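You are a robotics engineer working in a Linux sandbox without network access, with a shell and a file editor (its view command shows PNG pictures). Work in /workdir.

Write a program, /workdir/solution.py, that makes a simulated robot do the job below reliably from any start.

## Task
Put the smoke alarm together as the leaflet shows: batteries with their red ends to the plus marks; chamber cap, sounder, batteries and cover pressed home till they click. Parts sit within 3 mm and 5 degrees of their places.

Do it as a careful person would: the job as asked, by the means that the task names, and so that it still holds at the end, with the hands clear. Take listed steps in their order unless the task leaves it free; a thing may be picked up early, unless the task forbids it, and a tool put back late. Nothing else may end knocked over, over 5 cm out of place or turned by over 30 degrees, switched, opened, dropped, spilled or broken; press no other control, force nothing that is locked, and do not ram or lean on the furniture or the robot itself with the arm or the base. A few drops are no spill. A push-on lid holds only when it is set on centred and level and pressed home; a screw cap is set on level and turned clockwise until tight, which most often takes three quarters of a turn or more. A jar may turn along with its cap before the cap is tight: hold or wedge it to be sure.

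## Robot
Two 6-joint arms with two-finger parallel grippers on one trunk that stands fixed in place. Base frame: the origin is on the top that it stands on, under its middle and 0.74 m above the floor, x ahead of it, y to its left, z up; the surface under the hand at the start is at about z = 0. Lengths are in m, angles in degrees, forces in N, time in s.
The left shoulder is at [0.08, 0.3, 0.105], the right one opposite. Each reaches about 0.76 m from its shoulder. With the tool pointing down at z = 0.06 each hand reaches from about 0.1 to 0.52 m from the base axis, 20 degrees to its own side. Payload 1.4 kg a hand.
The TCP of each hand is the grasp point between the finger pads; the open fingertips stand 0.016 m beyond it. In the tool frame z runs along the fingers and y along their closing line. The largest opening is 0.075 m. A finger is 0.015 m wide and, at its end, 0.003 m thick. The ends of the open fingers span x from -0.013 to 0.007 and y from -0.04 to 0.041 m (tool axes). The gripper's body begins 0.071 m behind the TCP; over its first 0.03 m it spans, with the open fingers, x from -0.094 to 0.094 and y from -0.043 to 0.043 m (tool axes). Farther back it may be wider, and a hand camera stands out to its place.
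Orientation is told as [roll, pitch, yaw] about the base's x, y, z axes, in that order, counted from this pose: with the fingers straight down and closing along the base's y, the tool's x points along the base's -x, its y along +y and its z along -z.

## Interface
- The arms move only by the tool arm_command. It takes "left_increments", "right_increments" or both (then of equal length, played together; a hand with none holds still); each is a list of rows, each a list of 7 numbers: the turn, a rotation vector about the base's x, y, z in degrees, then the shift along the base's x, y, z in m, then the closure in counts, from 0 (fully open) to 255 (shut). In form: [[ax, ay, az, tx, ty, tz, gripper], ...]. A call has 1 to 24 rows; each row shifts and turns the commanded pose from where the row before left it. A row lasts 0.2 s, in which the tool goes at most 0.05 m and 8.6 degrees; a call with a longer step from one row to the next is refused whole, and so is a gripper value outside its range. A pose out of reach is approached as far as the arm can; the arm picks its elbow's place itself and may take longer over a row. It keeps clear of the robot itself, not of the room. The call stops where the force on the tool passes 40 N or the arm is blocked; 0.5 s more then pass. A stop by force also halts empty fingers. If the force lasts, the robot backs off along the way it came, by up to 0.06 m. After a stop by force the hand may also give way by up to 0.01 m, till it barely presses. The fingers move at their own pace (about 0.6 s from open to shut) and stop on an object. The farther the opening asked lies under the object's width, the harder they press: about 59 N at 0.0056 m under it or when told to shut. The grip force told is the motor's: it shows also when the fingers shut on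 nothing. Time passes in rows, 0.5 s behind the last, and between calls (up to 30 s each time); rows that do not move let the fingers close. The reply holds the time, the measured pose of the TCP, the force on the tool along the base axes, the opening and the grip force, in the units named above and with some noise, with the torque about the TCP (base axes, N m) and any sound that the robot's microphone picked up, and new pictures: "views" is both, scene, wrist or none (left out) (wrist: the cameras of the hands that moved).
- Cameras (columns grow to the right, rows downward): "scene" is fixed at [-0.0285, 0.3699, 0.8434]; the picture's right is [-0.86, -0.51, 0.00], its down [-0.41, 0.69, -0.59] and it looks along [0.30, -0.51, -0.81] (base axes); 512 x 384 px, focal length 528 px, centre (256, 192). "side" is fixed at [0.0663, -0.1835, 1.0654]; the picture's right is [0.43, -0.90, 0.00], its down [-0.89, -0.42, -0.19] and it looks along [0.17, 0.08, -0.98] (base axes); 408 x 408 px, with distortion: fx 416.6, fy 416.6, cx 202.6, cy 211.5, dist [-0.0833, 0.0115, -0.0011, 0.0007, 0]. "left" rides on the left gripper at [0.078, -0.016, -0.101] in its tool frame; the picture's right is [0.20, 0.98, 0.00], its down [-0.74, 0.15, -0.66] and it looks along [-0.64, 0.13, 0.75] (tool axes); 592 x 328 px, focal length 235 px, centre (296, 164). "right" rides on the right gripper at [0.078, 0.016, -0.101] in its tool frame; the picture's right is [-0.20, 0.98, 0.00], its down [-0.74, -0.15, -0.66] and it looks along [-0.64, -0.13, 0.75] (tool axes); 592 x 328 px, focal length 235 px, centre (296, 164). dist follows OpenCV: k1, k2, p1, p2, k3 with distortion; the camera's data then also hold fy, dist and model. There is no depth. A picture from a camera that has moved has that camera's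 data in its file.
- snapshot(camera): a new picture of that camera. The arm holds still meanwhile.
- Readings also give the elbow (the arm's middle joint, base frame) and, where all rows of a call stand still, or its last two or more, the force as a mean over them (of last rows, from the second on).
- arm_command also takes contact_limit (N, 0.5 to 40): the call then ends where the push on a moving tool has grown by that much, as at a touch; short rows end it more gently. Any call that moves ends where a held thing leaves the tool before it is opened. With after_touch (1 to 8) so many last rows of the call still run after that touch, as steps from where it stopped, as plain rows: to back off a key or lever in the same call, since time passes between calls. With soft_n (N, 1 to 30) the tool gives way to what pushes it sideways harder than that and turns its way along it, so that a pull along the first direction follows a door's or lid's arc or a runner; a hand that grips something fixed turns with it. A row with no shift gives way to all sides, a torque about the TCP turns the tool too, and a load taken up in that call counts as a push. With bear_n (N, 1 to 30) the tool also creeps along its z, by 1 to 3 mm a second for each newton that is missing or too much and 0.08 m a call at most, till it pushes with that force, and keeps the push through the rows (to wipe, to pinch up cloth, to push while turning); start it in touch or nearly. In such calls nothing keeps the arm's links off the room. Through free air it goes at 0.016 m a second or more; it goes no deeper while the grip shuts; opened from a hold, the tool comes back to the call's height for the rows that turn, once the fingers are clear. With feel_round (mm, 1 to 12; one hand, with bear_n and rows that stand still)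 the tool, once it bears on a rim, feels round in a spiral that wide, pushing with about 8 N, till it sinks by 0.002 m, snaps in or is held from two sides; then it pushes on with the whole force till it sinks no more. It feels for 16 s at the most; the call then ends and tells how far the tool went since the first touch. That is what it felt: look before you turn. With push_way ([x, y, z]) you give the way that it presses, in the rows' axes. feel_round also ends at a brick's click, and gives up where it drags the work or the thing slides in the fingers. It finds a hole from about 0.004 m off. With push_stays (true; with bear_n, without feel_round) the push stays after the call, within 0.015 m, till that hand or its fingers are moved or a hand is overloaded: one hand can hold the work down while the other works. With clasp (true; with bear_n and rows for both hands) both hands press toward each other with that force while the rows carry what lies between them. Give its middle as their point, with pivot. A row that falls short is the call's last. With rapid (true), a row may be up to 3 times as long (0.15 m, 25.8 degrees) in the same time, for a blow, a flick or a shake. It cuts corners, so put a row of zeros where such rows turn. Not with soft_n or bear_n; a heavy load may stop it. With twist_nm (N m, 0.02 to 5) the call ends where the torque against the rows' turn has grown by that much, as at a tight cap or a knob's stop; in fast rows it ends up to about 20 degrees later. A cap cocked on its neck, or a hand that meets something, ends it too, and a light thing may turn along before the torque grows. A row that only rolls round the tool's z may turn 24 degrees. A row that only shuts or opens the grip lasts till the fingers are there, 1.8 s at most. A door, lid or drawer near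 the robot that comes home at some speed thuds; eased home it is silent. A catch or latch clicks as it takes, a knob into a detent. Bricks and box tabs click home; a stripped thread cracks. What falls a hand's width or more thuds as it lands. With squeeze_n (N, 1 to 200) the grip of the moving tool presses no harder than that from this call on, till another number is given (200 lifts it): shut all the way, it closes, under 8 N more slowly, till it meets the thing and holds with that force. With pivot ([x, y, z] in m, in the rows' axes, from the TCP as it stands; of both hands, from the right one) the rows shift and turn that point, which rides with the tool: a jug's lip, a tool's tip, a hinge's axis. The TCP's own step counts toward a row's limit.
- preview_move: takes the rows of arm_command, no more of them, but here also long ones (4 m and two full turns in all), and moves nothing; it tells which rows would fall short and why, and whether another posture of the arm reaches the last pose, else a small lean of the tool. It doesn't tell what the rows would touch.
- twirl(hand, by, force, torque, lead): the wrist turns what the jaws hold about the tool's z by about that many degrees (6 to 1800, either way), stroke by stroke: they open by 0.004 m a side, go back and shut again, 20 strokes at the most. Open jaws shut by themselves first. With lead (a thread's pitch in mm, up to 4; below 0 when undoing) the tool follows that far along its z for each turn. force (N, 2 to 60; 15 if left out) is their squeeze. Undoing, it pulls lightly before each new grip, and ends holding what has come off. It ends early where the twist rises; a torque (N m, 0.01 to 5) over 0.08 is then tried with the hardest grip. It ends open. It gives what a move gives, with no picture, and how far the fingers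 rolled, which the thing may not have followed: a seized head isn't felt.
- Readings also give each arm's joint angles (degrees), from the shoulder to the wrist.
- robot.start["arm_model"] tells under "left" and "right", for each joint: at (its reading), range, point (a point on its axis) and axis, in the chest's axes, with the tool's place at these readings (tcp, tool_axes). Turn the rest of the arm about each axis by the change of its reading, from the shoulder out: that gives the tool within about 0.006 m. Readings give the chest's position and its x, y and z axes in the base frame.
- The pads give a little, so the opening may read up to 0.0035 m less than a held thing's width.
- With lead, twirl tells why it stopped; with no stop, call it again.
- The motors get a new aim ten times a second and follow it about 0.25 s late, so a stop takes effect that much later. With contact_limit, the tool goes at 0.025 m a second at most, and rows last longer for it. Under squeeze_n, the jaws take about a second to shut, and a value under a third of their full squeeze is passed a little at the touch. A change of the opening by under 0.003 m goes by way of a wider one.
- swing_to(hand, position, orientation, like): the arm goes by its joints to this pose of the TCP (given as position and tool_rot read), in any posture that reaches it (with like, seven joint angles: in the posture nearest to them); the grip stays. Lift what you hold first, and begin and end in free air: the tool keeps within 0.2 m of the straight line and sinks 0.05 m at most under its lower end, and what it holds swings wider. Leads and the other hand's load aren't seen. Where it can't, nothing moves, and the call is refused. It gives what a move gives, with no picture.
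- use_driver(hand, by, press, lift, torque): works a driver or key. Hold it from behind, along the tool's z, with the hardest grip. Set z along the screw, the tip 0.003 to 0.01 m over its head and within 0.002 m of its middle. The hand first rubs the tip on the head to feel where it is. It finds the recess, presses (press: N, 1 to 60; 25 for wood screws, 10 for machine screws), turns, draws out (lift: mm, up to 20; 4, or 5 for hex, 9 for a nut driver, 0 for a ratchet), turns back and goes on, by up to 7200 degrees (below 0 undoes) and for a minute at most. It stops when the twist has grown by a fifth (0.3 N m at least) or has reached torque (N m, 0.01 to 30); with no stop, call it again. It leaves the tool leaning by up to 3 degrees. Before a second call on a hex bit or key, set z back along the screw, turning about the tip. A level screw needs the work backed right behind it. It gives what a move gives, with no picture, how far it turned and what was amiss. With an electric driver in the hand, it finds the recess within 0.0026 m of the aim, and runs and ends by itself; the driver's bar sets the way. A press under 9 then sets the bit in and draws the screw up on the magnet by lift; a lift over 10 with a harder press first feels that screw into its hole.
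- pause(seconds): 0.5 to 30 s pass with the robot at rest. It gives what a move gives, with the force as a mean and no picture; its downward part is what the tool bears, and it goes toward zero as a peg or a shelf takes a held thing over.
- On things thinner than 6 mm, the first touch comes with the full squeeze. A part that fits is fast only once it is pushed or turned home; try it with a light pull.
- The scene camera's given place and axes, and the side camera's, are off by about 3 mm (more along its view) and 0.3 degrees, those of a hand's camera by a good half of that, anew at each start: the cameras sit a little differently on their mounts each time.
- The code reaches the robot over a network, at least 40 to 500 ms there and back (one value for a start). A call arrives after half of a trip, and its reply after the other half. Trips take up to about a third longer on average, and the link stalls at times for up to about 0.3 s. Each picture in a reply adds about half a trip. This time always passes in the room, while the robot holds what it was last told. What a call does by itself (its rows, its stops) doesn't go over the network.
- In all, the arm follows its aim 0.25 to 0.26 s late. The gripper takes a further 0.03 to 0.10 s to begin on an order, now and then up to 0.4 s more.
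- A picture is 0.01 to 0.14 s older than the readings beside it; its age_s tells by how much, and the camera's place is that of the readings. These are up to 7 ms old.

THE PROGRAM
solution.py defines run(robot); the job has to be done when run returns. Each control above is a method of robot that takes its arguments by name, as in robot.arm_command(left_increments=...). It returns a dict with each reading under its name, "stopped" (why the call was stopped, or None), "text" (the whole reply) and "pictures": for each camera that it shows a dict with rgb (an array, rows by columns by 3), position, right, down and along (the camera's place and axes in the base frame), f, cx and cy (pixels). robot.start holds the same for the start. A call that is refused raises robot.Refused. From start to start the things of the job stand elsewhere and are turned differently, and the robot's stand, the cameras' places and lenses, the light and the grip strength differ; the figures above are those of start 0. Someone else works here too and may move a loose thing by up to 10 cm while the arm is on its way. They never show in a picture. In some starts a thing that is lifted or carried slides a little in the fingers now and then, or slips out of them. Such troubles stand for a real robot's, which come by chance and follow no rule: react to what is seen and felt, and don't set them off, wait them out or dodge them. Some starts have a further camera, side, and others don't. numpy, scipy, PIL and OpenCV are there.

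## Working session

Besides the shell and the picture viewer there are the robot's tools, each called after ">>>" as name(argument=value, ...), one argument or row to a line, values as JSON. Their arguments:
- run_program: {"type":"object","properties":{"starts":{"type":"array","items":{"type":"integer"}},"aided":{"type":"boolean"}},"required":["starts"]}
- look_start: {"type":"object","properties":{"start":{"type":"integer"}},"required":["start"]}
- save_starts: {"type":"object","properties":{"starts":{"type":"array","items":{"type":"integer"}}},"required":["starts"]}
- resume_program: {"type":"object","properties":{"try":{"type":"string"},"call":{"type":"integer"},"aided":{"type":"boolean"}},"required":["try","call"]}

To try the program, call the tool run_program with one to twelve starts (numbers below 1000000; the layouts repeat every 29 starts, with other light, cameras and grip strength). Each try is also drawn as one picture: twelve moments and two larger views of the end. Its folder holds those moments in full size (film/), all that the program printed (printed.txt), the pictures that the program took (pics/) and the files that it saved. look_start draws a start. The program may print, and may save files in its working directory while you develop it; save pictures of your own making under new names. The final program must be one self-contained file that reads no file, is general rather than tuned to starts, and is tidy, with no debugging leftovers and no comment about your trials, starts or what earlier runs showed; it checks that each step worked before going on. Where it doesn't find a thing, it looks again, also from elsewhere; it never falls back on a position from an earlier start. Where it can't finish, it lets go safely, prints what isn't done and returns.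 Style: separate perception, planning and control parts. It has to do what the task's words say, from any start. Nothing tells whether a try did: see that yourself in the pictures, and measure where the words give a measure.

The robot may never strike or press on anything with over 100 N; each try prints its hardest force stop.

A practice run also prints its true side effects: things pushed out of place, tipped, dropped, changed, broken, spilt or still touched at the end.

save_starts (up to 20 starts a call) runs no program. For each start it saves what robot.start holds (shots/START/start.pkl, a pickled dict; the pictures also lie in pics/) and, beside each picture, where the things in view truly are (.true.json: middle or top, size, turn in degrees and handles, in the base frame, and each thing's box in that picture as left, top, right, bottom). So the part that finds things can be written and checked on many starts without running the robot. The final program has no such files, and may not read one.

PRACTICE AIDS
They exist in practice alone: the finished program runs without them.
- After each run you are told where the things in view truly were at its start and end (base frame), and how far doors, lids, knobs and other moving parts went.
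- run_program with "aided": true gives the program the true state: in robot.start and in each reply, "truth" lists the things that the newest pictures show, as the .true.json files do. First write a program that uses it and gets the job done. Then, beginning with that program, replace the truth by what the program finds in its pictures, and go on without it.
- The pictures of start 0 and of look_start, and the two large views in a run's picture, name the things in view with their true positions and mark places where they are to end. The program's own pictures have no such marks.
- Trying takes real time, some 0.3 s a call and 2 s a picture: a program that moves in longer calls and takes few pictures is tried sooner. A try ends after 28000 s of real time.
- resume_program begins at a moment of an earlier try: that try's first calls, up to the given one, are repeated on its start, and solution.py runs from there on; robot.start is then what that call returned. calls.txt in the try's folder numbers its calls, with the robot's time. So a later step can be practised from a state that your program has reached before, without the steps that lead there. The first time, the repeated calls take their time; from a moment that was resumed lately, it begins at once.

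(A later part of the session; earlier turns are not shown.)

```bash
cd /workdir && cat src/e_control.py
```

```text
from d_planning import *  # BUILD-DROP
from notes import note  # BUILD-DROP


# =============================================================================
# Control
# =============================================================================

# How far each joint stops short of its aim, moving down and moving up.
LEADS = np.array([(-0.15, -0.62, -0.36, -0.33, -0.33, -0.36), (0.15, 0.48, 0.36, 0.33, 0.33, 0.3)])
# The joints' stiffness, in N mm for each degree.
STIFFNESS = np.radians([80, 80, 80, 10, 10, 10]) * 1000
# With the hand straight ahead the fingertips are closest to where they are read to be.
AHEAD = np.array([0, 20, 80, 80, 90, 0.0])


class Arm:
    """One arm: its calibration, and moves that make up for its joints' friction and softness."""

    def __init__(self, robot, name):
        self.robot, self.name, self.side = robot, name, SIDES[name]
        self.errors, self.stand, self.mount = np.zeros(11), np.eye(4), nominal_mount(self.side)
        self.sightings, self.calibrated, self.clicks = [], False, 0
        self.closure = 0
        self.read(robot.start)
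        self.hold(None, None)
        self.home, self.aim, self.strain = self.joints, self.joints, np.zeros(6)

    def read(self, reply):
        rotation = Rotation.from_euler("xyz", reply[self.name + "_tool_rot"], degrees=True).as_matrix()
        self.joints = inverse(self.side, pose(rotation, 1000 * np.array(reply[self.name + "_position"])) @ DOWN)
        self.opening = 1000 * reply[self.name + "_opening"]
        self.pictures = reply.get("pictures")
        self.force = np.array(reply[self.name + "_wrist_force"])  # BUILD-DROP
        self.clicks += any(text.startswith("heard") and ("snap" in text or "click" in text) for text in reply["text"].splitlines())

    @property
    def offsets(self):
        return self.errors[:6]

    def tool_at(self, joints):
        return self.stand @ forward(self.side, joints + self.offsets)

    @property
    def tool(self):
        return self.tool_at(self.joints)

    def solve(self, tool):
        return inverse(self.side, inv(self.stand) @ tool) - self.offsets

    def balls(self, joints, opening=None, load=None):
        centres, radii, links = body_balls(self.side, joints + self.offsets, self.opening if opening is None else opening,
                                           self.load if load is None else load)
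        return apply(self.stand, centres), radii, links

    def body_room(self, joints, opening=None, load=None):
        """How far the hand and its load are from the robot's own body."""
        load = self.load if load is None else load
        rooms = foot_room(apply(self.tool_at(joints), load[:, :3])) - load[:, 3]
        return np.minimum(guard_room(joints, self.opening if opening is None else opening), rooms.min(-1, initial=99))

    def solids(self):
        return placed(arm_solids(self.side, self.joints + self.offsets, self.opening), self.stand)

    def call(self, control, aims, **options):
        """Hands one of the robot's controls a row for each aim."""
        tools = forward(self.side, np.vstack([self.aim, aims]))
        rows = [[*map(float, step[3:]), *map(float, step[:3] / 1000), self.closure] for step in gap(tools[:-1], tools[1:])]
        try:
            return control(**{self.name + "_increments": rows}, **options)
        except self.robot.Refused as refusal:
            raise Setback("a move of the %s arm was refused: %s" % (self.name, refusal))

    def first_barred(self, path):
        """The first posture on a path that the robot would not let the arm take, or None."""
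        weights = np.abs(np.diff(path, axis=0)).max(1) / np.clip(guard_room(path[1:], self.opening), 10, 60)
        aims = path[1:][np.searchsorted(np.cumsum(weights), np.linspace(0, 0.9999 * weights.sum(), 25)[1:])]
        short = re.search(r"row (\d+):", self.call(self.robot.preview_move, aims)["text"])
        note("barred", short and (int(short[1]), aims[int(short[1]) - 1], guard_room(aims[int(short[1]) - 1], self.opening)))
        return short and aims[int(short[1]) - 1]

    def send(self, aims, **options):
        """Plays a row for each aim. Returns False if the arm was stopped on the way."""
        aims = np.clip(aims, JOINT_LOW + 0.2, JOINT_HIGH - 0.2)
        for first in range(0, len(aims), 24):
            batch = aims[first:first + 24]
            reply = self.call(self.robot.arm_command, batch, **options)
            self.read(reply)
            if reply["stopped"] or any("out of reach" in key for key in reply):
                self.aim, self.strain = self.joints, np.zeros(6)
                return False
            self.aim = batch[-1]
            if self.emptied:
                raise Setback("the %s slipped out of the fingers" % self.item.thing.name)
        return True

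    def spaced(self, waypoints, stride):
        """Aims along the waypoints, at most a stride apart at the tool and closer at both ends."""
        path = through(waypoints)
        tools = forward(self.side, path)
        steps = gap(tools[:-1], tools[1:])
        cost = np.maximum(norm(steps[:, :3], axis=1) / stride, norm(steps[:, 3:], axis=1) / 7.5)
        rows = np.r_[0, np.cumsum(cost)]
        marks = np.linspace(0, rows[-1], int(rows[-1]) + 2)[1:]
        if len(marks) > 1:
            marks = np.sort(np.r_[marks, marks[0] / 3, marks[-1] - marks[0] / 3])
        return np.transpose([np.interp(marks, rows, joint) for joint in path.T])

    def follow(self, legs):
        """Moves along legs of joint waypoints, slowing down at the end of each."""
        if legs:
            legs = [np.array(leg) for leg in legs]
            legs[-1][-1] += np.where(legs[-1][-1] > legs[-1][-2], LEADS[1], LEADS[0])
            legs[0][0], self.strain = self.aim, np.zeros(6)
            if not self.send(np.vstack([self.spaced(leg, 30) for leg in legs])):
                raise Setback("the %s arm was stopped on its way" % self.name)

    def shortfall(self, tool):
        """The joint motion that takes the tool to a pose, leaving alone what is near enough."""
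        way = self.solve(tool) - self.joints
        if not np.isfinite(way).all():
            raise Setback("out of the %s arm's reach" % self.name)
        way[3:] *= np.abs(way[3:]) > 0.3
        slopes = jacobian(self.side, self.joints + self.offsets)[:3, :3]
        way[:3] += np.linalg.solve(slopes, gap(self.tool_at(self.joints + way), tool)[:3])
        way[:3] *= np.abs(way[:3]) * norm(slopes, axis=0) > 0.25
        return way

    def step(self, tool, force=0, stride=10, **options):
        """One straight move toward a pose, pressing down with the force if the hand is held up.

        Each joint is aimed past its goal by what it lags and by what the force bends it.
        """
        way, here = self.shortfall(tool), self.tool
        lag = np.clip(self.aim - self.strain - self.joints, 2 * LEADS[0] - 0.3, 2 * LEADS[1] + 0.3) * (not force)
        line_step = gap(here, self.tool_at(self.joints + way))
        count = int(max(norm(line_step[:3]) / stride, norm(line_step[3:]) / 5)) + 1
        stations = self.solve(nudged(here, line_step * np.linspace(0, 1, count + 1)[:, None]))
        if not np.isfinite(stations).all():
            raise Setback("out of the %s arm's reach" % self.name)
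        ways = np.where(way != 0, np.diff(stations, axis=0), 0)
        self.strain = -force * np.degrees(jacobian(self.side, self.joints + self.offsets)[Z]) / STIFFNESS
        aims = self.strain + stations[1:] + np.where(
            ways > 0, np.maximum(LEADS[1], lag), np.where(ways < 0, np.minimum(LEADS[0], lag), lag))
        if not self.send(np.vstack([self.spaced([self.aim, aims[0]], 8), aims[1:], aims[-1]]), **options):
            raise Setback("the %s hand met something" % self.name)

    def settle(self, tool, tolerance=0.5, tries=6):
        for _ in range(tries):
            miss = gap(self.tool, tool)
            if max(norm(miss[:2]), abs(miss[2]) / 2, norm(miss[3:]) / 1.5) < tolerance:
                break
            self.step(tool)

    def grip(self, opening, **options):
        closure = int(np.clip(255 * (1 - opening / OPENING), 0, 255))
        if closure != self.closure:
            self.closure = closure
            self.send([self.aim] * 3, **options)

    def hold(self, item, T):
        """Notes that the hand holds an item, at T in the tool's frame."""
        self.item, self.held, self.load = item, T, load_balls(item.thing, T) if item else NO_LOAD
        self.width = self.opening

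    @property
    def emptied(self):
        return self.item is not None and self.opening < self.width - 4

    def rest(self):
        """Stands still for a moment and takes new readings."""
        self.read(self.robot.pause(seconds=0.8))

    def look(self):
        for _ in range(4):
            before = self.joints
            self.send([self.aim], views="wrist")
            if np.abs(self.joints - before).max() < 0.4:
                break
        return View(self.pictures[self.name], self.tool @ self.mount, placed(hand_solids(self.opening), self.tool))

    def anchor(self, camera):
        """Shifts the arm's model so that the camera is where it has been seen to be."""
        self.stand = camera @ inv(self.tool @ self.mount) @ self.stand

    def calibrate_mount(self, views):
        """Finds the camera's place on the hand from pictures of the open fingers."""
        views = [View(view.picture, self.mount) for view in views]
        fingers, share = fit(views, OPEN_FINGERS, np.eye(4), (2, 2, 2, 0.1, 0.1, 0.1), (9, 6, 4, 2.5, 2))
        if share > 0.5:
            self.mount = inv(fingers) @ self.mount

    def calibrate_joints(self, base, doubt):
        """Fits joint offsets, and a shift and tilt of the whole arm, to all sightings of the base.

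        Returns the pose of the base, which may lie off the given one by about the doubt.
        """
        joints, seen = (np.array(column) for column in zip(*self.sightings))
        spreads = np.outer(norm(seen[:, :3, 3], axis=1) / 200, (0.6, 0.6, 0.6, 0.2, 0.2, 0.2))
        foot = shift(*shoulder(self.side))

        def misses(unknowns):
            self.errors = unknowns[:11]
            self.stand = nudged(foot, np.r_[self.errors[6:], 0]) @ inv(foot)
            return np.r_[(gap(self.tool_at(joints) @ self.mount @ seen, base @ standing(*unknowns[11:])) / spreads).ravel(),
                         gap(self.tool_at(AHEAD), forward(self.side, AHEAD))[:2] / 3,
                         unknowns / (1, 2, 2, 4, 4, 4, 20, 20, 10, 0.8, 0.8, doubt, doubt, doubt / 5)]

        unknowns = least_squares(misses, np.r_[self.errors, 0, 0, 0], loss="soft_l1").x
        misses(unknowns)
        return base @ standing(*unknowns[11:])
```

```bash
cd /workdir && cat src/f_job.py
```

```text
from e_control import *  # BUILD-DROP
from notes import note  # BUILD-DROP


# =============================================================================
# The job
# =============================================================================

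# Where a part is tried until it goes in: off its seat along and across the camera's line of sight.
PROBES = ((0, 0), (0, 0), (1.5, 0), (-1.5, 0), (0, 1.5), (0, -1.5), (3, 0), (-3, 0))
ATTEMPTS = 24


class Job:
    def __init__(self, robot):
        self.robot, self.bench = robot, Bench([Arm(robot, name) for name in SIDES])
        self.main = self.working = self.plan = None
        self.corrections = {name: np.eye(4) for name in robot.start["pictures"] if name not in SIDES}

    # ---- getting about

    def travel(self, arm, goal, onward=()):
        """Takes an arm to the goal by the first route that the robot allows, along with the postures that are to follow."""
        barred = []
        for legs in plan_routes(self.bench, arm, goal, 14 if arm.sightings else 22, barred):
            barred.append(arm.first_barred(through(np.vstack([arm.aim, *legs, goal, *onward]))))
            if barred[-1] is None:
                return arm.follow(legs)
            if len(barred) > 30 or np.abs(through([goal, goal, *onward]) - barred[-1]).max(1).min() < 1:
                break
        raise Blocked("there is no free way for the %s arm" % arm.name)

    def draw_in(self, arm):
        """Pulls a hand straight back toward its shoulder, through room that the arm already takes up."""
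        reach = turn(Z, arm.side * arm.joints[0]) @ shift(150, 0, 150) @ tool_down(0, 0)
        arm.follow([[arm.joints, np.r_[arm.solve(shift(*shoulder(arm.side)[:2]) @ reach)[:5], arm.joints[5]]]])
        arm.home = arm.joints

    def park(self, arm):
        """Folds an arm up where it is in the least way."""
        bearing, radius = (axis.ravel() for axis in np.meshgrid(np.arange(-45, 46, 15), (170, 200, 230)))
        tools = shift(*shoulder(arm.side)[:2]) @ turn(Z, arm.side * bearing) @ shift(radius - 44, 0, 130) @ DOWN
        joints = arm.solve(tools)
        merit = np.minimum(self.bench.clearance(arm, joints), 30) - 0.1 * np.abs(bearing + 15) - 0.02 * radius
        self.travel(arm, joints[np.argmax(np.where(joint_room(joints) > 3, merit, -999))])
        arm.home = arm.joints

    def hand_over(self, arm):
        """Makes room for an arm by parking the other, and calibrates it before its first use."""
        if self.working not in (None, arm):
            self.park(self.working)
        self.working = arm
        if not arm.calibrated:
            self.bench.take_stock(self.calibrate(arm))

    # ---- looking

    def fixed_views(self, pictures=None):
        """A view from each fixed camera: of the given pictures, or of new ones."""
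        blockers = ROBOT_FEET + [solid for arm in self.bench.arms for solid in arm.solids()]
        views = [View((pictures or self.robot.snapshot(camera=name)["pictures"])[name]) for name in self.corrections]
        return [View(view.picture, correction @ view.T, blockers) for view, correction in zip(views, self.corrections.values())]

    def wrist_view(self, arm):
        others = [solid for other in self.bench.arms if other is not arm for solid in other.solids()]
        return arm.look().behind(arm.solids()[:1] + others)

    def glimpse_base(self):
        """Looks for the base by turning the hand cameras about."""
        for spin in (0, -45, 45, -90, 90):
            for arm in self.bench.arms:
                arm.follow([[arm.joints, np.r_[arm.joints[:5], spin]]])
                base = glimpse_base(self.wrist_view(arm))
                arm.follow([[arm.joints, arm.home]])
                if base is not None:
                    return base
        raise Setback("the base of the alarm cannot be seen")

    def calibrate(self, arm):
        """Looks at the base from several sides to learn where the hand and its camera truly are.

        The main arm thereby also tells where the base is. Returns the views.
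        """
        bench, views, visited = self.bench, [], []
        doubt = 15 if arm is self.main else 0.01
        arm.grip(OPENING)
        while len(arm.sightings) < 4 or not views:
            target = apply(bench.base, (0, 0, FLOOR))
            options = viewpoints(bench, arm, target, (190, 230, 280, 350, 450), 15 if arm.sightings else 30)
            if len(views) > 8 or not len(options):
                raise Setback("the %s camera cannot make out the base" % arm.name)
            self.travel(arm, next_viewpoint(arm, options, target, visited))
            views.append(self.wrist_view(arm))
            visited.append(arm.joints)
            camera = sight(views[-1], bench.assembly(), bench.base, 8 if arm.sightings else 25)
            if camera is not None:
                arm.sightings.append((arm.joints, inv(camera) @ bench.base))
                bench.base = arm.calibrate_joints(bench.base, doubt)
        arm.calibrate_mount(views)
        bench.base, arm.calibrated = arm.calibrate_joints(bench.base, doubt), True
        note("calibrated", arm.name, arm.errors, bench.base[:2, 3], heading(bench.base[:3, X]))
        return [view.seen_from(arm.tool_at(joints) @ arm.mount) for view, joints in zip(views, visited)]

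    def seek(self, item):
        """Looks for an item with all cameras, from ever new places, until it shows."""
        bench, spots = self.bench, table_spots(self.bench)
        weights = 1 + sum(30 * np.exp(-(norm((spots - miss[:3, 3])[:, :2], axis=1) / 130) ** 2) for miss in item.misses[-1:]) + 0 * spots[:, X]
        arms = sorted(bench.arms, key=lambda arm: arm is not self.working)
        bench.take_stock(self.fixed_views())
        for arm in [arms[0]] * 4 + [arms[1]] * 3:
            if item.T is None:
                self.hand_over(arm)
            if item.T is None:
                arm.grip(OPENING)
                self.travel(arm, lookout(bench, arm, spots, weights))
                bench.take_stock([self.wrist_view(arm)] + self.fixed_views())
                weights = weights * np.where(in_sight(bench, arm, arm.joints, spots), 0.05, 1)
                note("stock", "seek")
        if item.T is None:
            raise Setback("the %s cannot be found" % item.thing.name)

    def close_look(self, item, view, doubt):
        """Corrects the pose of a loose part from a view at close range."""
        T, share = locate(view.behind(self.bench.solids(item)), item.thing, item.T, doubt)
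        note("look", item, view, T, share)
        if share < 0.45:
            item.lose(item.T)
            self.bench.take_stock([view])
            raise Surprise("the %s is not where it was" % item.thing.name)
        item.T, item.doubt = T, 3

    def check_hold(self, arm, view):
        """Measures how the part sits in the fingers."""
        T, share = locate_held(View(view.picture, arm.mount, hand_solids(arm.opening)), arm.item.thing, arm.held)
        note("hold", arm, view, T, share)
        if share > 0.65:
            arm.hold(arm.item, T)

    def take_bearings(self, arm):
        """Ties the arm's model to the base as the camera sees it, and checks on what the hand holds."""
        view = arm.look()
        if arm.item:
            self.check_hold(arm, view)
            view = view.behind(placed(arm.item.thing.solids, arm.tool @ arm.held))
        camera = sight(view, self.bench.assembly(), self.bench.base, 3)
        note("bearings", arm, view, camera)
        if camera is None:
            return view
        arm.anchor(camera)
        return view.seen_from(camera)

    # ---- handling parts

    def pick(self, plan):
        arm, item, part, grip = plan.arm, plan.item, plan.item.thing, plan.grip
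        item.T = plan.start
        arm.grip(plan.opening)
        descent = leaning(arm, shift(z=np.linspace(CRUISE + 4 - grip.tips[Z], -1, 5)) @ item.T @ grip.T)
        self.travel(arm, descent[0], descent[1:])
        view = self.wrist_view(arm)
        item.doubt += 5
        self.bench.take_stock([view])
        note("stock", "hover")
        if distance(item.T, plan.start) > 30 or norm(gap(item.T, plan.start)[3:]) > 30:
            raise Surprise("the %s lies otherwise than thought" % part.name)
        self.close_look(item, view, 10)
        if not still_possible(self.bench, plan):
            raise Surprise("there is no room for the hand at the %s" % part.name)
        arm.settle(arm.tool_at(leaning(arm, shift(z=part.height + 6 - grip.tips[Z]) @ item.T @ grip.T)), 3, 3)
        self.close_look(item, arm.look(), 3)
        arm.step(shift(z=2) @ item.T @ grip.T)
        self.close_look(item, arm.look(), 1.5)
        arm.settle(item.T @ grip.T, 0.7)
        arm.grip(0)
        if abs(arm.opening + 1.6 - grip.width) > 2.5:
            raise Setback("the hand missed the %s" % part.name)
        plan.start, item.T = item.T @ grip.swing, None
        arm.hold(item, inv(arm.tool) @ plan.start)
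        arm.step(arm.tool_at(leaning(arm, shift(*drifts(self.bench, arm)[0] + (0, 0, 18)) @ arm.tool)))
        self.check_hold(arm, arm.look())
        if plan.final and apply(inv(arm.held), (3, 0, FINGERTIP))[Z] < -1:
            raise Surprise("the %s sits too deep in the fingers" % part.name)

    def release(self, plan):
        arm, item = plan.arm, plan.item
        item.T, item.trust, item.doubt = arm.tool @ arm.held, 0.9, 6
        arm.hold(None, None)
        arm.grip(min(plan.grip.width + 7, OPENING))
        arm.step(arm.tool_at(leaning(arm, shift(z=item.thing.height + 12 - plan.grip.tips[Z]) @ arm.tool)))

    def height(self, arm, goal):
        return (inv(goal) @ arm.tool @ arm.held)[Z, 3]

    def lower(self, arm, goal, last):
        """Lowers the held part over a goal until it rests on something or is down to the last height."""
        stalls = 0
        while stalls < 2 and self.height(arm, goal) > last:
            before = self.height(arm, goal)
            arm.step(shift(z=before - 2.5) @ goal @ inv(arm.held), force=2 * stalls)
            stalls = stalls + 1 if before - self.height(arm, goal) < 0.7 else 0
            note("lower", arm, goal)

    def press(self, arm, seat):
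        """Presses ever harder until there has been a click, and then once more."""
        for force in range(6, 35, 4):
            clicked = arm.clicks
            arm.step(shift(z=self.height(arm, seat) - 1) @ seat @ inv(arm.held), force=force)
            note("press %d" % force, arm, seat)
            if clicked:
                break
        arm.step(arm.tool, force=1)

    def set_down(self, plan, goal):
        arm = plan.arm
        self.travel(arm, leaning(arm, shift(z=14) @ goal @ inv(arm.held)))
        self.check_hold(arm, arm.look())
        self.lower(arm, goal, -12)
        self.release(plan)
        plan.item.T = upright(goal)

    def put_aside(self, plan):
        """Puts a held part down where there is room for it or, with no way there, on what is under it."""
        arm = plan.arm
        for goal in resting_places(self.bench, plan)[:4]:
            with suppress(Blocked):
                return self.set_down(plan, goal)
        self.lower(arm, shift(z=-(arm.tool @ arm.held)[Z, 3]) @ arm.tool @ arm.held, -12)
        self.release(plan)

    def insert(self, plan):
        arm, item, part, seat = plan.arm, plan.item, plan.item.thing, plan.goal
        hovers = leaning(arm, shift(z=np.arange(part.lead_in + 12, 95, 4)) @ seat @ inv(arm.held))
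        self.travel(arm, hovers[np.argmax(self.bench.clearance(arm, hovers) > 7)])
        self.take_bearings(arm)
        arm.clicks = 0
        for aside in PROBES:
            goal = shift(*apply(turn(Z, heading(arm.tool[:3, X])), (*aside, 0))) @ seat
            arm.step(shift(z=part.lead_in + 4) @ goal @ inv(arm.held))
            self.take_bearings(arm)
            arm.settle(shift(z=part.lead_in + 2) @ goal @ inv(arm.held), 0.4, 3)
            self.lower(arm, goal, -6 if part.clicks else 2)
            self.take_bearings(arm)
            if part.clicks and (arm.clicks or self.height(arm, seat) < part.catch):
                self.press(arm, seat)
                self.take_bearings(arm)
            note("seated", arm, seat)
            if arm.clicks if part.clicks else self.height(arm, seat) < part.catch:
                break
        else:
            raise Setback("the %s does not go in" % part.name)
        self.release(plan)
        self.confirm(arm, item, seat)

    def confirm(self, arm, item, seat):
        """Counts a part as fitted if the camera shows it in its place, or if it has clicked and does not show out of place."""
        part = item.thing
        for rise in (0, 25):
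            if rise:
                arm.step(arm.tool_at(leaning(arm, shift(z=rise) @ arm.tool)))
            item.T, item.fitted = seat, True
            view = self.take_bearings(arm)
            T, share = locate_seated(view, part, seat)
            note("look", item, view, T, share)
            if share > 0.42 and distance(T, seat) < 5 and norm(gap(T, seat)[3:]) < 4:
                item.T = T if part is CIRCUIT else seat
                return
        if share > 0.42 or not part.clicks:
            item.fitted = False
            self.close_look(item, view, 8)
            raise Setback("the %s does not sit in its place" % part.name)

    def recover(self):
        """After a setback: puts down a part that is held, and opens a hand that holds nothing."""
        plan = self.plan
        if plan is None:
            return
        arm = plan.arm
        arm.rest()
        if arm.emptied:
            plan.item.lose(arm.tool @ arm.held)
            arm.hold(None, None)
        if arm.item:
            self.put_aside(plan)
        if arm.closure == 255:
            arm.grip(plan.opening)
        self.plan = None

    # ---- the steps

    def prepare(self):
        """Draws the arms in, finds the base and the other things, and calibrates the arm that is nearer to the base."""
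        bench, earlier = self.bench, self.fixed_views(self.robot.start["pictures"])
        for arm in bench.arms:
            self.draw_in(arm)
        views = self.fixed_views()
        told = [find_base(pair) for pair in zip(earlier, views)]
        bench.base = next((base for base in told if base is not None), None)
        if bench.base is None:
            bench.base = self.glimpse_base()
        bench.leaflet = find_leaflet(views, bench.base)
        self.main = self.working = min(bench.arms, key=lambda arm: norm(shoulder(arm.side) - bench.base[:3, 3]))
        close_views = self.persist(lambda: self.calibrate(self.main), 4, "the arm could not be calibrated")
        for name, base in zip(self.corrections, told):
            if base is not None:
                self.corrections[name] = shift(*(bench.base - base)[:3, 3])
        bench.take_stock([View(view.picture, correction @ view.T, view.blockers)
                          for view, correction in zip(views, self.corrections.values())] + close_views)
        note("stock", "first")

    def advance(self, part, seat):
        """Takes a part to its seat or nearer to it. Returns whether it has been fitted."""
        self.recover()
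        item = min((item for item in self.bench.items if item.thing is part and not item.fitted),
                   key=lambda item: np.inf if item.T is None else distance(item.T, seat))
        if item.T is None:
            self.seek(item)
        plan = plan_next(self.bench, self.main, item, seat)
        if plan is None:
            item.lose(item.T)
            raise Setback("the %s seems to be out of reach" % part.name)
        if not plan.arm.calibrated:
            self.hand_over(plan.arm)
            return False
        self.hand_over(plan.arm)
        self.plan = plan
        note("plan", plan)
        try:
            self.pick(plan)
            if plan.final:
                self.insert(plan)
            else:
                self.set_down(plan, plan.goal)
        except Setback as setback:
            if not isinstance(setback, Surprise):
                item.failures.append(plan.arm.solve((plan.goal if plan.arm.item else plan.start) @ plan.grip.T))
            raise
        self.plan = None
        return item.fitted

    def persist(self, action, attempts, complaint):
        """Repeats an action, whatever goes wrong in it, until it gives a result."""
        for _ in range(attempts):
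            try:
                result = action()
                if result:
                    return result
            except Exception as trouble:
                print("Setback: %s." % trouble)
                note("Setback:", trouble, "" if isinstance(trouble, Setback) else __import__("traceback").format_exc())
        raise Setback(complaint)

    def install(self, part, host, place):
        count, seat = len(self.bench.fitted()), self.bench.seat(host, place)
        self.persist(lambda: len(self.bench.fitted()) > count or self.advance(part, seat),
                     ATTEMPTS, "the %s could not be fitted" % part.name)

    def withdraw(self):
        """Lets go of whatever is held and takes the hand clear."""
        self.recover()
        if self.working:
            self.park(self.working)
        return True

    def finish(self):
        try:
            self.persist(self.withdraw, 4, "the hand could not be taken clear")
        except Setback as setback:
            print("Stopped: %s." % setback)
            for arm in self.bench.arms:
                arm.grip(min(arm.opening + 10, OPENING))


def run(robot):
    job = Job(robot)
    try:
        job.prepare()
        for step in STEPS:
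            job.install(*step)
        print("The smoke alarm is assembled.")
    except Setback as setback:
        left = [part.name for part, _, _ in STEPS[len(job.bench.fitted()):]]
        print("Stopped: %s. Not fitted: %s." % (setback, ", ".join(left)))
    finally:
        job.finish()
```

```bash
cd /workdir && cat src/c_perception.py
```

```text
from b_things import *  # BUILD-DROP


# =============================================================================
# Perception
# =============================================================================

# Colours as log red/green, log blue/green and log brightness, taken relative to the
# table's: the middle and the spread of each.
COLOURS = {
    "table": ((0, 0, -0.1), (0.04, 0.04, 0.35)),
    "wood": ((0.11, -0.3, 0.15), (0.06, 0.12, 0.35)),
    "white": ((-0.16, 0.08, 0.72), (0.05, 0.05, 0.25)),
    "cream": ((-0.08, -0.14, 0.45), (0.045, 0.08, 0.4)),
    "dark": ((-0.16, 0.1, -0.65), (0.055, 0.055, 0.5)),
    "green": ((-0.7, -0.28, -0.1), (0.25, 0.15, 0.4)),
    "blue": ((-0.5, 0.6, 0), (0.22, 0.2, 0.45)),
    "red": ((0.85, 0.02, -0.3), (0.35, 0.17, 0.55)),
}
TABLE_TINT = np.array([0.2, -0.14, 4.5])
PALETTE = list(COLOURS) + ["glint"]


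class View:
    """A picture, the pose of its camera, and the solids known to stand in its way."""

    def __init__(self, picture, T=None, blockers=()):
        self.picture, self.rgb = picture, np.asarray(picture["rgb"], np.float32)
        self.focal = np.array([picture["f"], picture.get("fy", picture["f"])])
        self.centre = np.array([picture["cx"], picture["cy"]]) - 0.5
        self.distortion = picture.get("dist")
        if T is None:
            axes = np.c_[picture["right"], picture["down"], picture["along"]]
            T = pose(Rotation.from_matrix(axes).as_matrix(), 1000 * np.array(picture["position"]))
        self.T, self.blockers = T, list(blockers)

    @property
    def eye(self):
        return self.T[:3, 3]

    def project(self, points):
        local = apply(inv(self.T), points)
        flat = np.where(local[..., 2:] > 10, local[..., :2] / np.maximum(local[..., 2:], 10), 5.0)
        if self.distortion is not None:
            k1, k2, p1, p2, k3 = self.distortion
            x, y, r2 = flat[..., :1], flat[..., 1:], np.minimum((flat ** 2).sum(-1, keepdims=True), 2)
            flat = (flat * (1 + r2 * (k1 + r2 * (k2 + r2 * k3)) + 2 * (p1 * y + p2 * x)) + r2 * (p2, p1))
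        return flat * self.focal + self.centre

    def rays(self, pixels):
        flat = (np.asarray(pixels, float) - self.centre) / self.focal
        if self.distortion is not None:
            flat = cv2.undistortPoints(flat[:, None], np.eye(3), np.array(self.distortion, float))[:, 0]
        return np.c_[flat, np.ones(len(flat))] @ self.T[:3, :3].T

    def behind(self, solids):
        """The same view with more in its way."""
        return View(self.picture, self.T, self.blockers + list(solids))

    def seen_from(self, T):
        """The same view, with the camera and what is in its way moved to where it truly was."""
        return View(self.picture, T, placed(self.blockers, T @ inv(self.T)))

    def doubt(self, point):
        """How far off a place on the table may be when it is told from this view."""
        return 2 + 0.008 * norm(self.eye - point) ** 2 / self.eye[Z]

    def inside(self, pixels, border=0):
        return ((pixels >= border) & (pixels < np.array(self.rgb.shape[1::-1]) - 1 - border)).all(-1)

    def pick(self, image, points):
        """The values of an image of this view at the points; zero outside it."""
        pixels = self.project(points)
        column, row = np.moveaxis(np.clip(pixels + 0.5, 0, np.array(image.shape[1::-1]) - 1).astype(int), -1, 0)
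        return image[row, column] * self.inside(pixels)[..., None]

    def sees(self, points, margin=1.5):
        return self.inside(self.project(points), 3) & ~hidden(self.eye, points, self.blockers, margin)

    def tints(self):
        r, g, b = np.log(self.rgb + 6).transpose(2, 0, 1)
        return np.dstack([r - g, b - g, (r + g + b) / 3])

    @cached_property
    def table_tint(self):
        """The tint of the table: the one that, with the wood and the greys that go with it, accounts for most of the picture."""
        tints = self.tints()[::6, ::6].reshape(-1, 3)

        def likeness(middles, spread):
            return np.exp(-(((tints - middles[..., None, :]) / spread) ** 2).sum(-1))

        casts = np.mgrid[-0.24:0.25:0.04, -0.24:0.25:0.04, 0.1:1].reshape(3, -1).T
        table, wood, grey = (likeness(TABLE_TINT + casts + COLOURS[name][0], (0.05, 0.06, depth)).mean(1) ** 0.5
                             for name, depth in (("table", 0.5), ("wood", 0.5), ("white", 9)))
        mode = TABLE_TINT + casts[np.argmax((table + 0.7 * wood + 0.7 * grey) * np.exp(-2 * norm(casts, axis=1) ** 2))]
        for _ in range(5):
            weights = likeness(mode, (0.05, 0.05, 0.3)) * likeness(TABLE_TINT, (9, 9, 0.6))
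            mode = (weights @ tints + mode) / (weights.sum() + 1)
        return mode

    @cached_property
    def balanced(self):
        """The picture without its camera's colour cast."""
        red, blue, _ = TABLE_TINT - self.table_tint
        return self.rgb * np.exp([red, 0, blue], dtype=np.float32)

    @cached_property
    def colours(self):
        """For each pixel, the chance of each colour of the palette; a glint is a thin light line."""
        tints = self.tints() - self.table_tint.astype(np.float32)
        odds = np.dstack([(1 + (((tints - middle) / spread) ** 2).sum(-1) / 4) ** -4
                          for middle, spread in np.array(list(COLOURS.values()), np.float32)])
        chances = odds / (odds.sum(-1, keepdims=True) + 1e-3)
        ridges = cv2.morphologyEx(cv2.GaussianBlur(tints[..., 2] + tints[..., 1], None, 0.6), cv2.MORPH_TOPHAT, np.ones((13, 13)))
        return np.dstack([chances, np.clip(ridges / 0.3 - 0.3, 0, 1) * (1 - chances[..., 0])])

    @cached_property
    def open(self):
        """1 for each pixel that no blocker covers, else 0."""
        return self.uncovered(self.blockers)

    def uncovered(self, solids):
        mask = np.ones(self.rgb.shape[:2], np.uint8)
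        for solid in solids:
            corners = apply(inv(self.T), solid.corners)
            ahead, behind = corners[corners[:, Z] > 20], corners[corners[:, Z] <= 20, None]
            cuts = behind + (ahead - behind) * (20 - behind[..., Z:]) / (ahead - behind)[..., Z:]
            if len(ahead):
                pixels = self.project(apply(self.T, np.vstack([ahead, *cuts])))
                cv2.fillConvexPoly(mask, cv2.convexHull(pixels.round().astype(np.int32)), 0)
        return mask.astype(np.float32)


def scattered(low, high, count):
    """Points spread evenly over a rectangle."""
    return low + np.subtract(high, low) * (np.arange(1, count + 1)[:, None] * (0.7549, 0.5698) % 1)


def patches(view, thing, T, count):
    """Points of the thing that show a known colour and points just outside its silhouette.

    Returns them in the thing's frame with a weight for each colour of the palette; the
    weighted chances of those colours add up to 1 where the thing shows perfectly.
    """
    back = inv(T)
    eye = apply(back, view.eye)
    pixel = norm(eye) / view.focal[0]
    rim = pixel + max(0.16 * thing.radius, 5.0, 3 * pixel)
    pixels = view.project(apply(T, thing.corners))
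    rays = view.rays(scattered(pixels.min(0) - 1.2 * rim / pixel, pixels.max(0) + 1.2 * rim / pixel, count))
    ends = eye + 4 * norm(eye) * rays @ back[:3, :3].T
    depths, blur, fringe = (np.array([solid.entry(eye, ends, margin) for solid in thing.solids]) for margin in (0, pixel, rim))
    depth, shown = depths.min(0), np.array([str(solid.colour) for solid in thing.solids])[depths.argmin(0)]
    hit = np.isfinite(depth)
    around = np.isfinite(fringe.min(0)) & ~np.isfinite(blur.min(0))
    level = (thing.corners.mean(0) - eye) @ (ends - eye).T / ((ends - eye) ** 2).sum(1)
    points = eye + (ends - eye) * np.where(hit, depth, level)[:, None]
    weights = np.zeros((len(points), len(PALETTE)), np.float32)
    for colour in set(shown[hit]) & set(PALETTE):
        mine = hit & (shown == colour)
        weights[mine, PALETTE.index(colour)] = mine.sum() ** -0.5
    weights /= max(weights.sum(), 1e-6)
    weights[around] = -weights.sum(0) / max(around.sum(), 1)
    used = weights.any(1)
    return points[used], weights[used]


class Matcher:
    """Rates how well the colours of a view agree with a thing near a given pose.

    With a lone weight, that much of the rating asks for bare table all round the thing.
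    """

    def __init__(self, view, thing, T, lone=0.0, count=520):
        self.view = view
        self.points, weights = patches(view, thing, T, count)
        self.shares = np.c_[np.maximum(weights, 0).sum(1), np.maximum(-weights, 0).sum(1)]
        weights[:, 0] += lone * self.shares[:, 1]
        used = np.flatnonzero(weights.any(0))
        self.weights, self.lone = weights[:, used], lone
        self.image = np.dstack([view.colours[..., used] * view.open[..., None], view.open])

    def rating(self, poses):
        """The rating of each pose, and the share of the thing that is in sight there."""
        values = self.view.pick(self.image, apply(poses, self.points))
        agreement = np.einsum("...pc,pc->...p", values[..., :-1], self.weights) @ (self.shares > 0)
        seen = values[..., -1] @ self.shares
        return (agreement / np.maximum(seen, 0.2)).sum(-1) - self.lone, seen.min(-1)


def search(rate, T, spread, rounds=8, count=240, seed=0):
    """The best rated pose about T, by drawing ever closer round the best draws."""
    random = np.random.default_rng(seed)
    middle, scatter = np.zeros(6), np.diag(np.square(spread, dtype=float))
    for turn_number in range(rounds):
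        steps = random.multivariate_normal(middle, scatter, count * (4 if turn_number == 0 else 1))
        merit = rate(nudged(T, steps)) - 0.004 * ((steps / np.maximum(spread, 1e-6)) ** 2).sum(1)
        best = steps[np.argsort(-merit)[:count // 10]]
        middle, scatter = best.mean(0), 0.25 * scatter + np.cov(best.T)
    T = nudged(T, middle)
    return T, float(rate(T))


def find_edges(view, outline, reach):
    """For samples of edges in the view's frame: the normals and the pixels where the edges are."""
    pixels = view.project(outline[:, :3])
    along = view.project(outline[:, :3] + 0.1 * outline[:, 3:6]) - pixels
    along /= norm(along, axis=1, keepdims=True) + 1e-9
    normals = along[:, ::-1] * (-1, 1)
    across = view.project(outline[:, :3] + 0.1 * outline[:, 6:9]) - pixels
    normals *= np.where((across * normals).sum(1) < 0, -1, 1)[:, None]
    half = max(3, int(reach))
    offsets = np.arange(-4 * reach - half - 1, 4 * reach + half + 1.01) / 4
    profile = 0
    for aside in (-1, 0, 1):
        grid = ((pixels + aside * along)[:, None] + offsets[:, None] * normals[:, None]).astype(np.float32)
        profile = profile + cv2.remap(view.balanced, grid, None, cv2.INTER_CUBIC, borderMode=cv2.BORDER_REPLICATE) / 3
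    rise, offsets, change = profile[:, 2 * half:] - profile[:, :-2 * half], offsets[half:-half], outline[:, 9:]
    strength = np.where(change.any(1)[:, None], np.einsum("nsc,nc->ns", rise, change), norm(rise, axis=2) / 1.7)
    peak = (strength * np.exp(-0.5 * (offsets / reach) ** 2))[:, 1:-1].argmax(1) + 1
    before, top, after = (strength[np.arange(len(peak)), peak + k] for k in (-1, 0, 1))
    offset = offsets[peak] + 0.25 * np.clip((before - after) / (2 * (before - 2 * top + after) - 1e-6), -1, 1)
    found = (top > 4) & (np.abs(offset) < reach - 0.3)
    return found, normals, pixels + offset[:, None] * normals


def visible_outline(view, thing, T):
    eye = apply(inv(T), view.eye)
    outline = thing.outline(eye)
    return outline[~hidden(eye, outline[:, :3], thing.solids, -0.6) & view.sees(apply(T, outline[:, :3]))]


def fit(views, thing, guess, spread, reaches=(6, 4, 2.5, 2), start=None, axes=np.eye(3)):
    """The pose that lays the thing's outline on the edges in the views, and the share that it meets.

    The spread tells how far the pose may lie from the guess, along and about the axes.
    """
    T, share = guess if start is None else start, 0.0
    stiffness = np.kron(np.eye(2), axes) / np.square(spread) @ np.kron(np.eye(2), axes.T)
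    probes = np.vstack([np.zeros(6), 0.01 * np.eye(6)])
    for reach in reaches:
        matches, total = [], 0
        for view in views:
            outline = visible_outline(view, thing, T)
            if len(outline):
                found, normals, pixels = find_edges(view, moved(outline, T), reach)
                matches.append((view, outline[found, :3], normals[found], pixels[found]))
                total += len(outline)
        if total < 12:
            return T, 0.0
        for _ in range(5):
            misses = np.hstack([((view.project(apply(nudged(T, probes), points)) - pixels) * normals).sum(-1)
                                for view, points, normals, pixels in matches])
            slopes = (misses[1:] - misses[0]) / 0.01
            weighted = slopes / (1 + (5 * misses[0] / reach) ** 2) / (0.3 * reach) ** 2
            T = nudged(T, -np.linalg.solve(weighted @ slopes.T + stiffness,
                                           weighted @ misses[0] + stiffness @ gap(guess, T)))
        share = (np.abs(misses[0]) < 0.7).sum() / total
    return T, share


def sight(view, thing, T, doubt):
    """The camera's pose as told by a fixed thing at T in its picture, or None."""
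    spread = np.array([1, 1, 1, 0.4, 0.4, 0.4]) * doubt
    seen, share = fit([view], thing, T, spread, (8, 5, 3, 2, 2))
    for seed in range(3):
        if share < 0.75:
            start, _ = search(joint_rating([view], thing, T), T, doubt * np.array([1, 1, 0.6, 0.15, 0.15, 0.2]), seed=seed)
            seen, share = max((seen, share), fit([view], thing, T, spread, (14, 10, 7, 5, 3, 2, 2), start),
                              key=lambda result: result[1])
    return T @ inv(seen) @ view.T if share > 0.65 else None


def joint_rating(views, thing, T):
    """A rating of poses near T over all views, each counting as far as it shows the thing."""
    matchers = [Matcher(view, thing, T) for view in views]

    def rate(poses):
        ratings, shares = np.moveaxis([matcher.rating(poses) for matcher in matchers], 1, 0)
        return (ratings * shares).sum(0) / np.maximum(shares.sum(0), 0.7)

    return rate


def print_rating(views):
    """A rating of poses of the leaflet: how well its light and dark fields go with the brightness seen."""
    points = np.vstack([scattered((x0, y0), (x1, y1), 24) for x0, x1, y0, y1, _ in PRINT])
    points = np.maximum(apply(SHEET, np.c_[points, np.zeros(len(points))]), (-999, -999, 0))
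    shades = np.repeat([field[-1] for field in PRINT], 24)
    maps = [np.dstack([np.clip(view.tints()[..., 2] - view.table_tint[2], -0.1, 1), view.open]) for view in views]

    def rate(poses):
        total, in_sight = 0, 0
        for view, levels in zip(views, maps):
            light, seen = np.moveaxis(view.pick(levels, apply(poses, points)), -1, 0)
            count = seen.sum(-1, keepdims=True) + 1e-6
            a, b = (seen * (each - (seen * each).sum(-1, keepdims=True) / count) for each in (light, shades))
            total += (a * b).sum(-1) / np.sqrt(((a * a).sum(-1) + 0.5) * ((b * b).sum(-1) + 20)) * seen.mean(-1)
            in_sight += seen.mean(-1)
        return total / np.maximum(in_sight, 0.5)

    return rate


def sweep(rate, frame, xs, ys, yaws):
    """The best rated pose among those standing on a grid in the frame."""
    x, y, yaw = (axis.ravel() for axis in np.meshgrid(xs, ys, yaws))
    poses = frame @ standing(x, y, yaw)
    return poses[np.argmax(np.concatenate([rate(batch) for batch in np.array_split(poses, len(poses) // 1000 + 1)]))]


def guess_base(views):
    """The pose on the table at which the colours of the views suit the base best."""
    ray = views[0].T[:3, Z]
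    middle = np.clip((views[0].eye - ray * views[0].eye[Z] / min(ray[Z], -0.3))[:2], (200, -350), (450, 350))
    T = sweep(joint_rating(views, BASE, standing(*middle)), np.eye(4),
              np.arange(120, 521, 20), np.arange(-440, 441, 20), np.arange(-75, 91, 15))
    return search(joint_rating(views, BASE, T), T, (15, 15, 0, 0, 0, 6), 6, 100)[0]


def find_base(views):
    """The pose of the base as views of one fixed camera show it, or None."""
    guess = guess_base(views)
    T, share = best_fit(fit(views, BASE, guess, (12, 12, 0.01, 0.01, 0.01, 5), (5, 3, 2, 2), guess @ turn(Z, yaw))
                        for yaw in (0, -4, 4, -8, 8))
    return T if share > 0.45 else None


def glimpse_base(view):
    """The rough pose of the base as the camera of an uncalibrated hand shows it, or None."""
    for guess in guess_base([view]) @ turn(Z, np.array([0, -20, 20, -40, 40])):
        camera = sight(view, BASE, guess, 25)
        if camera is not None:
            return upright(view.T @ inv(camera) @ guess)


def find_leaflet(views, base):
    rate = print_rating(views)
    T = sweep(rate, base, np.arange(200, 361, 10), np.arange(-240, 241, 12), np.arange(-24, 25, 4))
    T, rating = search(rate, T, (10, 10, 0, 0, 0, 4), 6, 100)
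    return fit(views, LEAFLET, T, (4, 4, 0.01, 0.01, 0.01, 2), (4, 3, 2))[0] if rating > 0.6 else None


def blobs(view, thing, base, count):
    """Places where the view shows a patch of the thing's main colour and size amid bare table."""
    colour, size, height, _ = HALLMARKS[thing]
    x, y = np.mgrid[-380:421:4, -600:601:4]
    places = apply(base, np.dstack([x, y, np.full(x.shape, height)]))
    levels = view.pick(np.dstack([view.colours[..., PALETTE.index(colour)], 1 - view.colours[..., 0]]) * view.open[..., None], places)
    inner, outer = (cv2.GaussianBlur(levels, None, width * size) for width in (0.15, 0.45))
    response = (inner[..., 0] - outer[..., 0]) * (1 - outer[..., 1]) ** 2
    peaks = (response == cv2.dilate(response, np.ones((size // 2 + 3,) * 2))) & (response > 0.02)
    return places[peaks][np.argsort(-response[peaks])[:count], :2]


def examine(view, thing, place):
    """The best pose of a thing that stands near the place, and its rating."""
    size, trials = HALLMARKS[thing][1], []
    steps = np.linspace(-0.8, 0.8, 9 if thing.round else 7) * size
    for yaw in [0] if thing.round else range(0, 360, 60):
        rate = lone_rating(view, thing, standing(*place, yaw), 200)
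        T = sweep(rate, standing(*place, yaw), steps, steps, [0] if thing.round else (-20, 0, 20))
        trials.append((rate(T), T))
    T = max(trials, key=lambda trial: trial[0])[1]
    return search(lone_rating(view, thing, T), T, (0.2 * size, 0.2 * size, 0, 0, 0, 10 * (not thing.round)), 4, 40)


def lone_rating(view, thing, T, count=520):
    """A rating of poses near T for a thing that lies by itself on the table."""
    matcher = Matcher(view, thing, T, 0.6, count)

    def rate(poses):
        rating, seen = matcher.rating(poses)
        return rating - np.maximum(0.7 - seen, 0)

    return rate


def find_things(view, base, wanted):
    """Those of the wanted things that a view shows, each with its pose and rating.

    What has been found is masked in the view for the things that follow.
    """
    found = []
    for thing in filter(wanted.count, HALLMARKS):
        trials = [examine(view, thing, place) for place in blobs(view, thing, base, 10 if thing is SCREEN else 4)]
        for T, rating in sorted(trials, key=lambda trial: -trial[1]):
            kept = [U for other, U, _ in found if other is thing]
            if rating > HALLMARKS[thing][3] and len(kept) < wanted.count(thing) and all(distance(T, U) > 28 for U in kept):
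                found.append((thing, T, rating))
                view.open = view.open * cv2.erode(view.uncovered(placed(thing.solids, T)), np.ones((3, 3)))
    return found


def best_fit(fits):
    return max(fits, key=lambda result: result[1])


def refit(view, thing, calm, spread, axes):
    """A fit that may stray by the spread from a calm one, if that is clearly better; else the calm one."""
    T, share = calm
    if share > 0.88:
        return calm
    steps = np.random.default_rng(0).normal(size=(10, 6)) * spread @ np.kron(np.eye(2), axes.T)
    loose = best_fit(fit([view], thing, T, spread, (8, 5, 3, 2, 2), nudged(T, 0.7 * step), axes) for step in steps)
    return loose if loose[1] > max(share + 0.12, 0.7) else calm


def locate(view, part, T, doubt):
    """The pose of a part that stands near T, and the share of its outline that the view bears out.

    While the doubt is great, the share is zero where the colours are not the part's, as with a battery the other way round.
    """
    start, depths, spin = T, (0,), 0.01 if part.round else doubt
    if doubt > 2:
        start, _ = search(joint_rating([view], part, T), T, (doubt, doubt, 0.3 * doubt, 0, 0, 0.5 * spin))
        depths = (0, -5, 5, -10, 10)
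    spread = (doubt + 2, doubt + 2, min(doubt, 6) + 1, 0.5, 0.5, spin)
    ray = (start[:3, 3] - view.eye) / norm(start[:3, 3] - view.eye)
    calm = best_fit(fit([view], part, T, spread, (5, 3, 2, 2), shift(*ray * depth) @ start) for depth in depths)
    T, share = refit(view, part, calm, (3, 3, 3, 7, 0.3, 2), T[:3, :3]) if part is BATTERY else calm
    return T, share * (doubt < 5 or joint_rating([view], part, T)(T) > 0.38)


def locate_held(view, part, T):
    """The same for a part in the fingers, with the view and the poses in the tool's frame."""
    spin = 0.01 if part.round else 1.5
    calm = fit([view], part.in_hand, T, (1.5, 1.5, 0.5, 0.3, 1, spin))
    return refit(view, part.in_hand, calm, (4, 1, 4, 0.3, 7, spin), np.eye(3))


def locate_seated(view, part, seat):
    """The same for a part that has been let go at its seat."""
    spread, reaches = ((0.7, 0.7, 1.5, 0.5, 0.5, 0.1), (4, 3, 2)) if part is SCREEN else ((2, 2, 2, 1, 1, 1), (6, 4, 2.5, 2))
    return fit([view], part.in_place, seat, spread, reaches)
```

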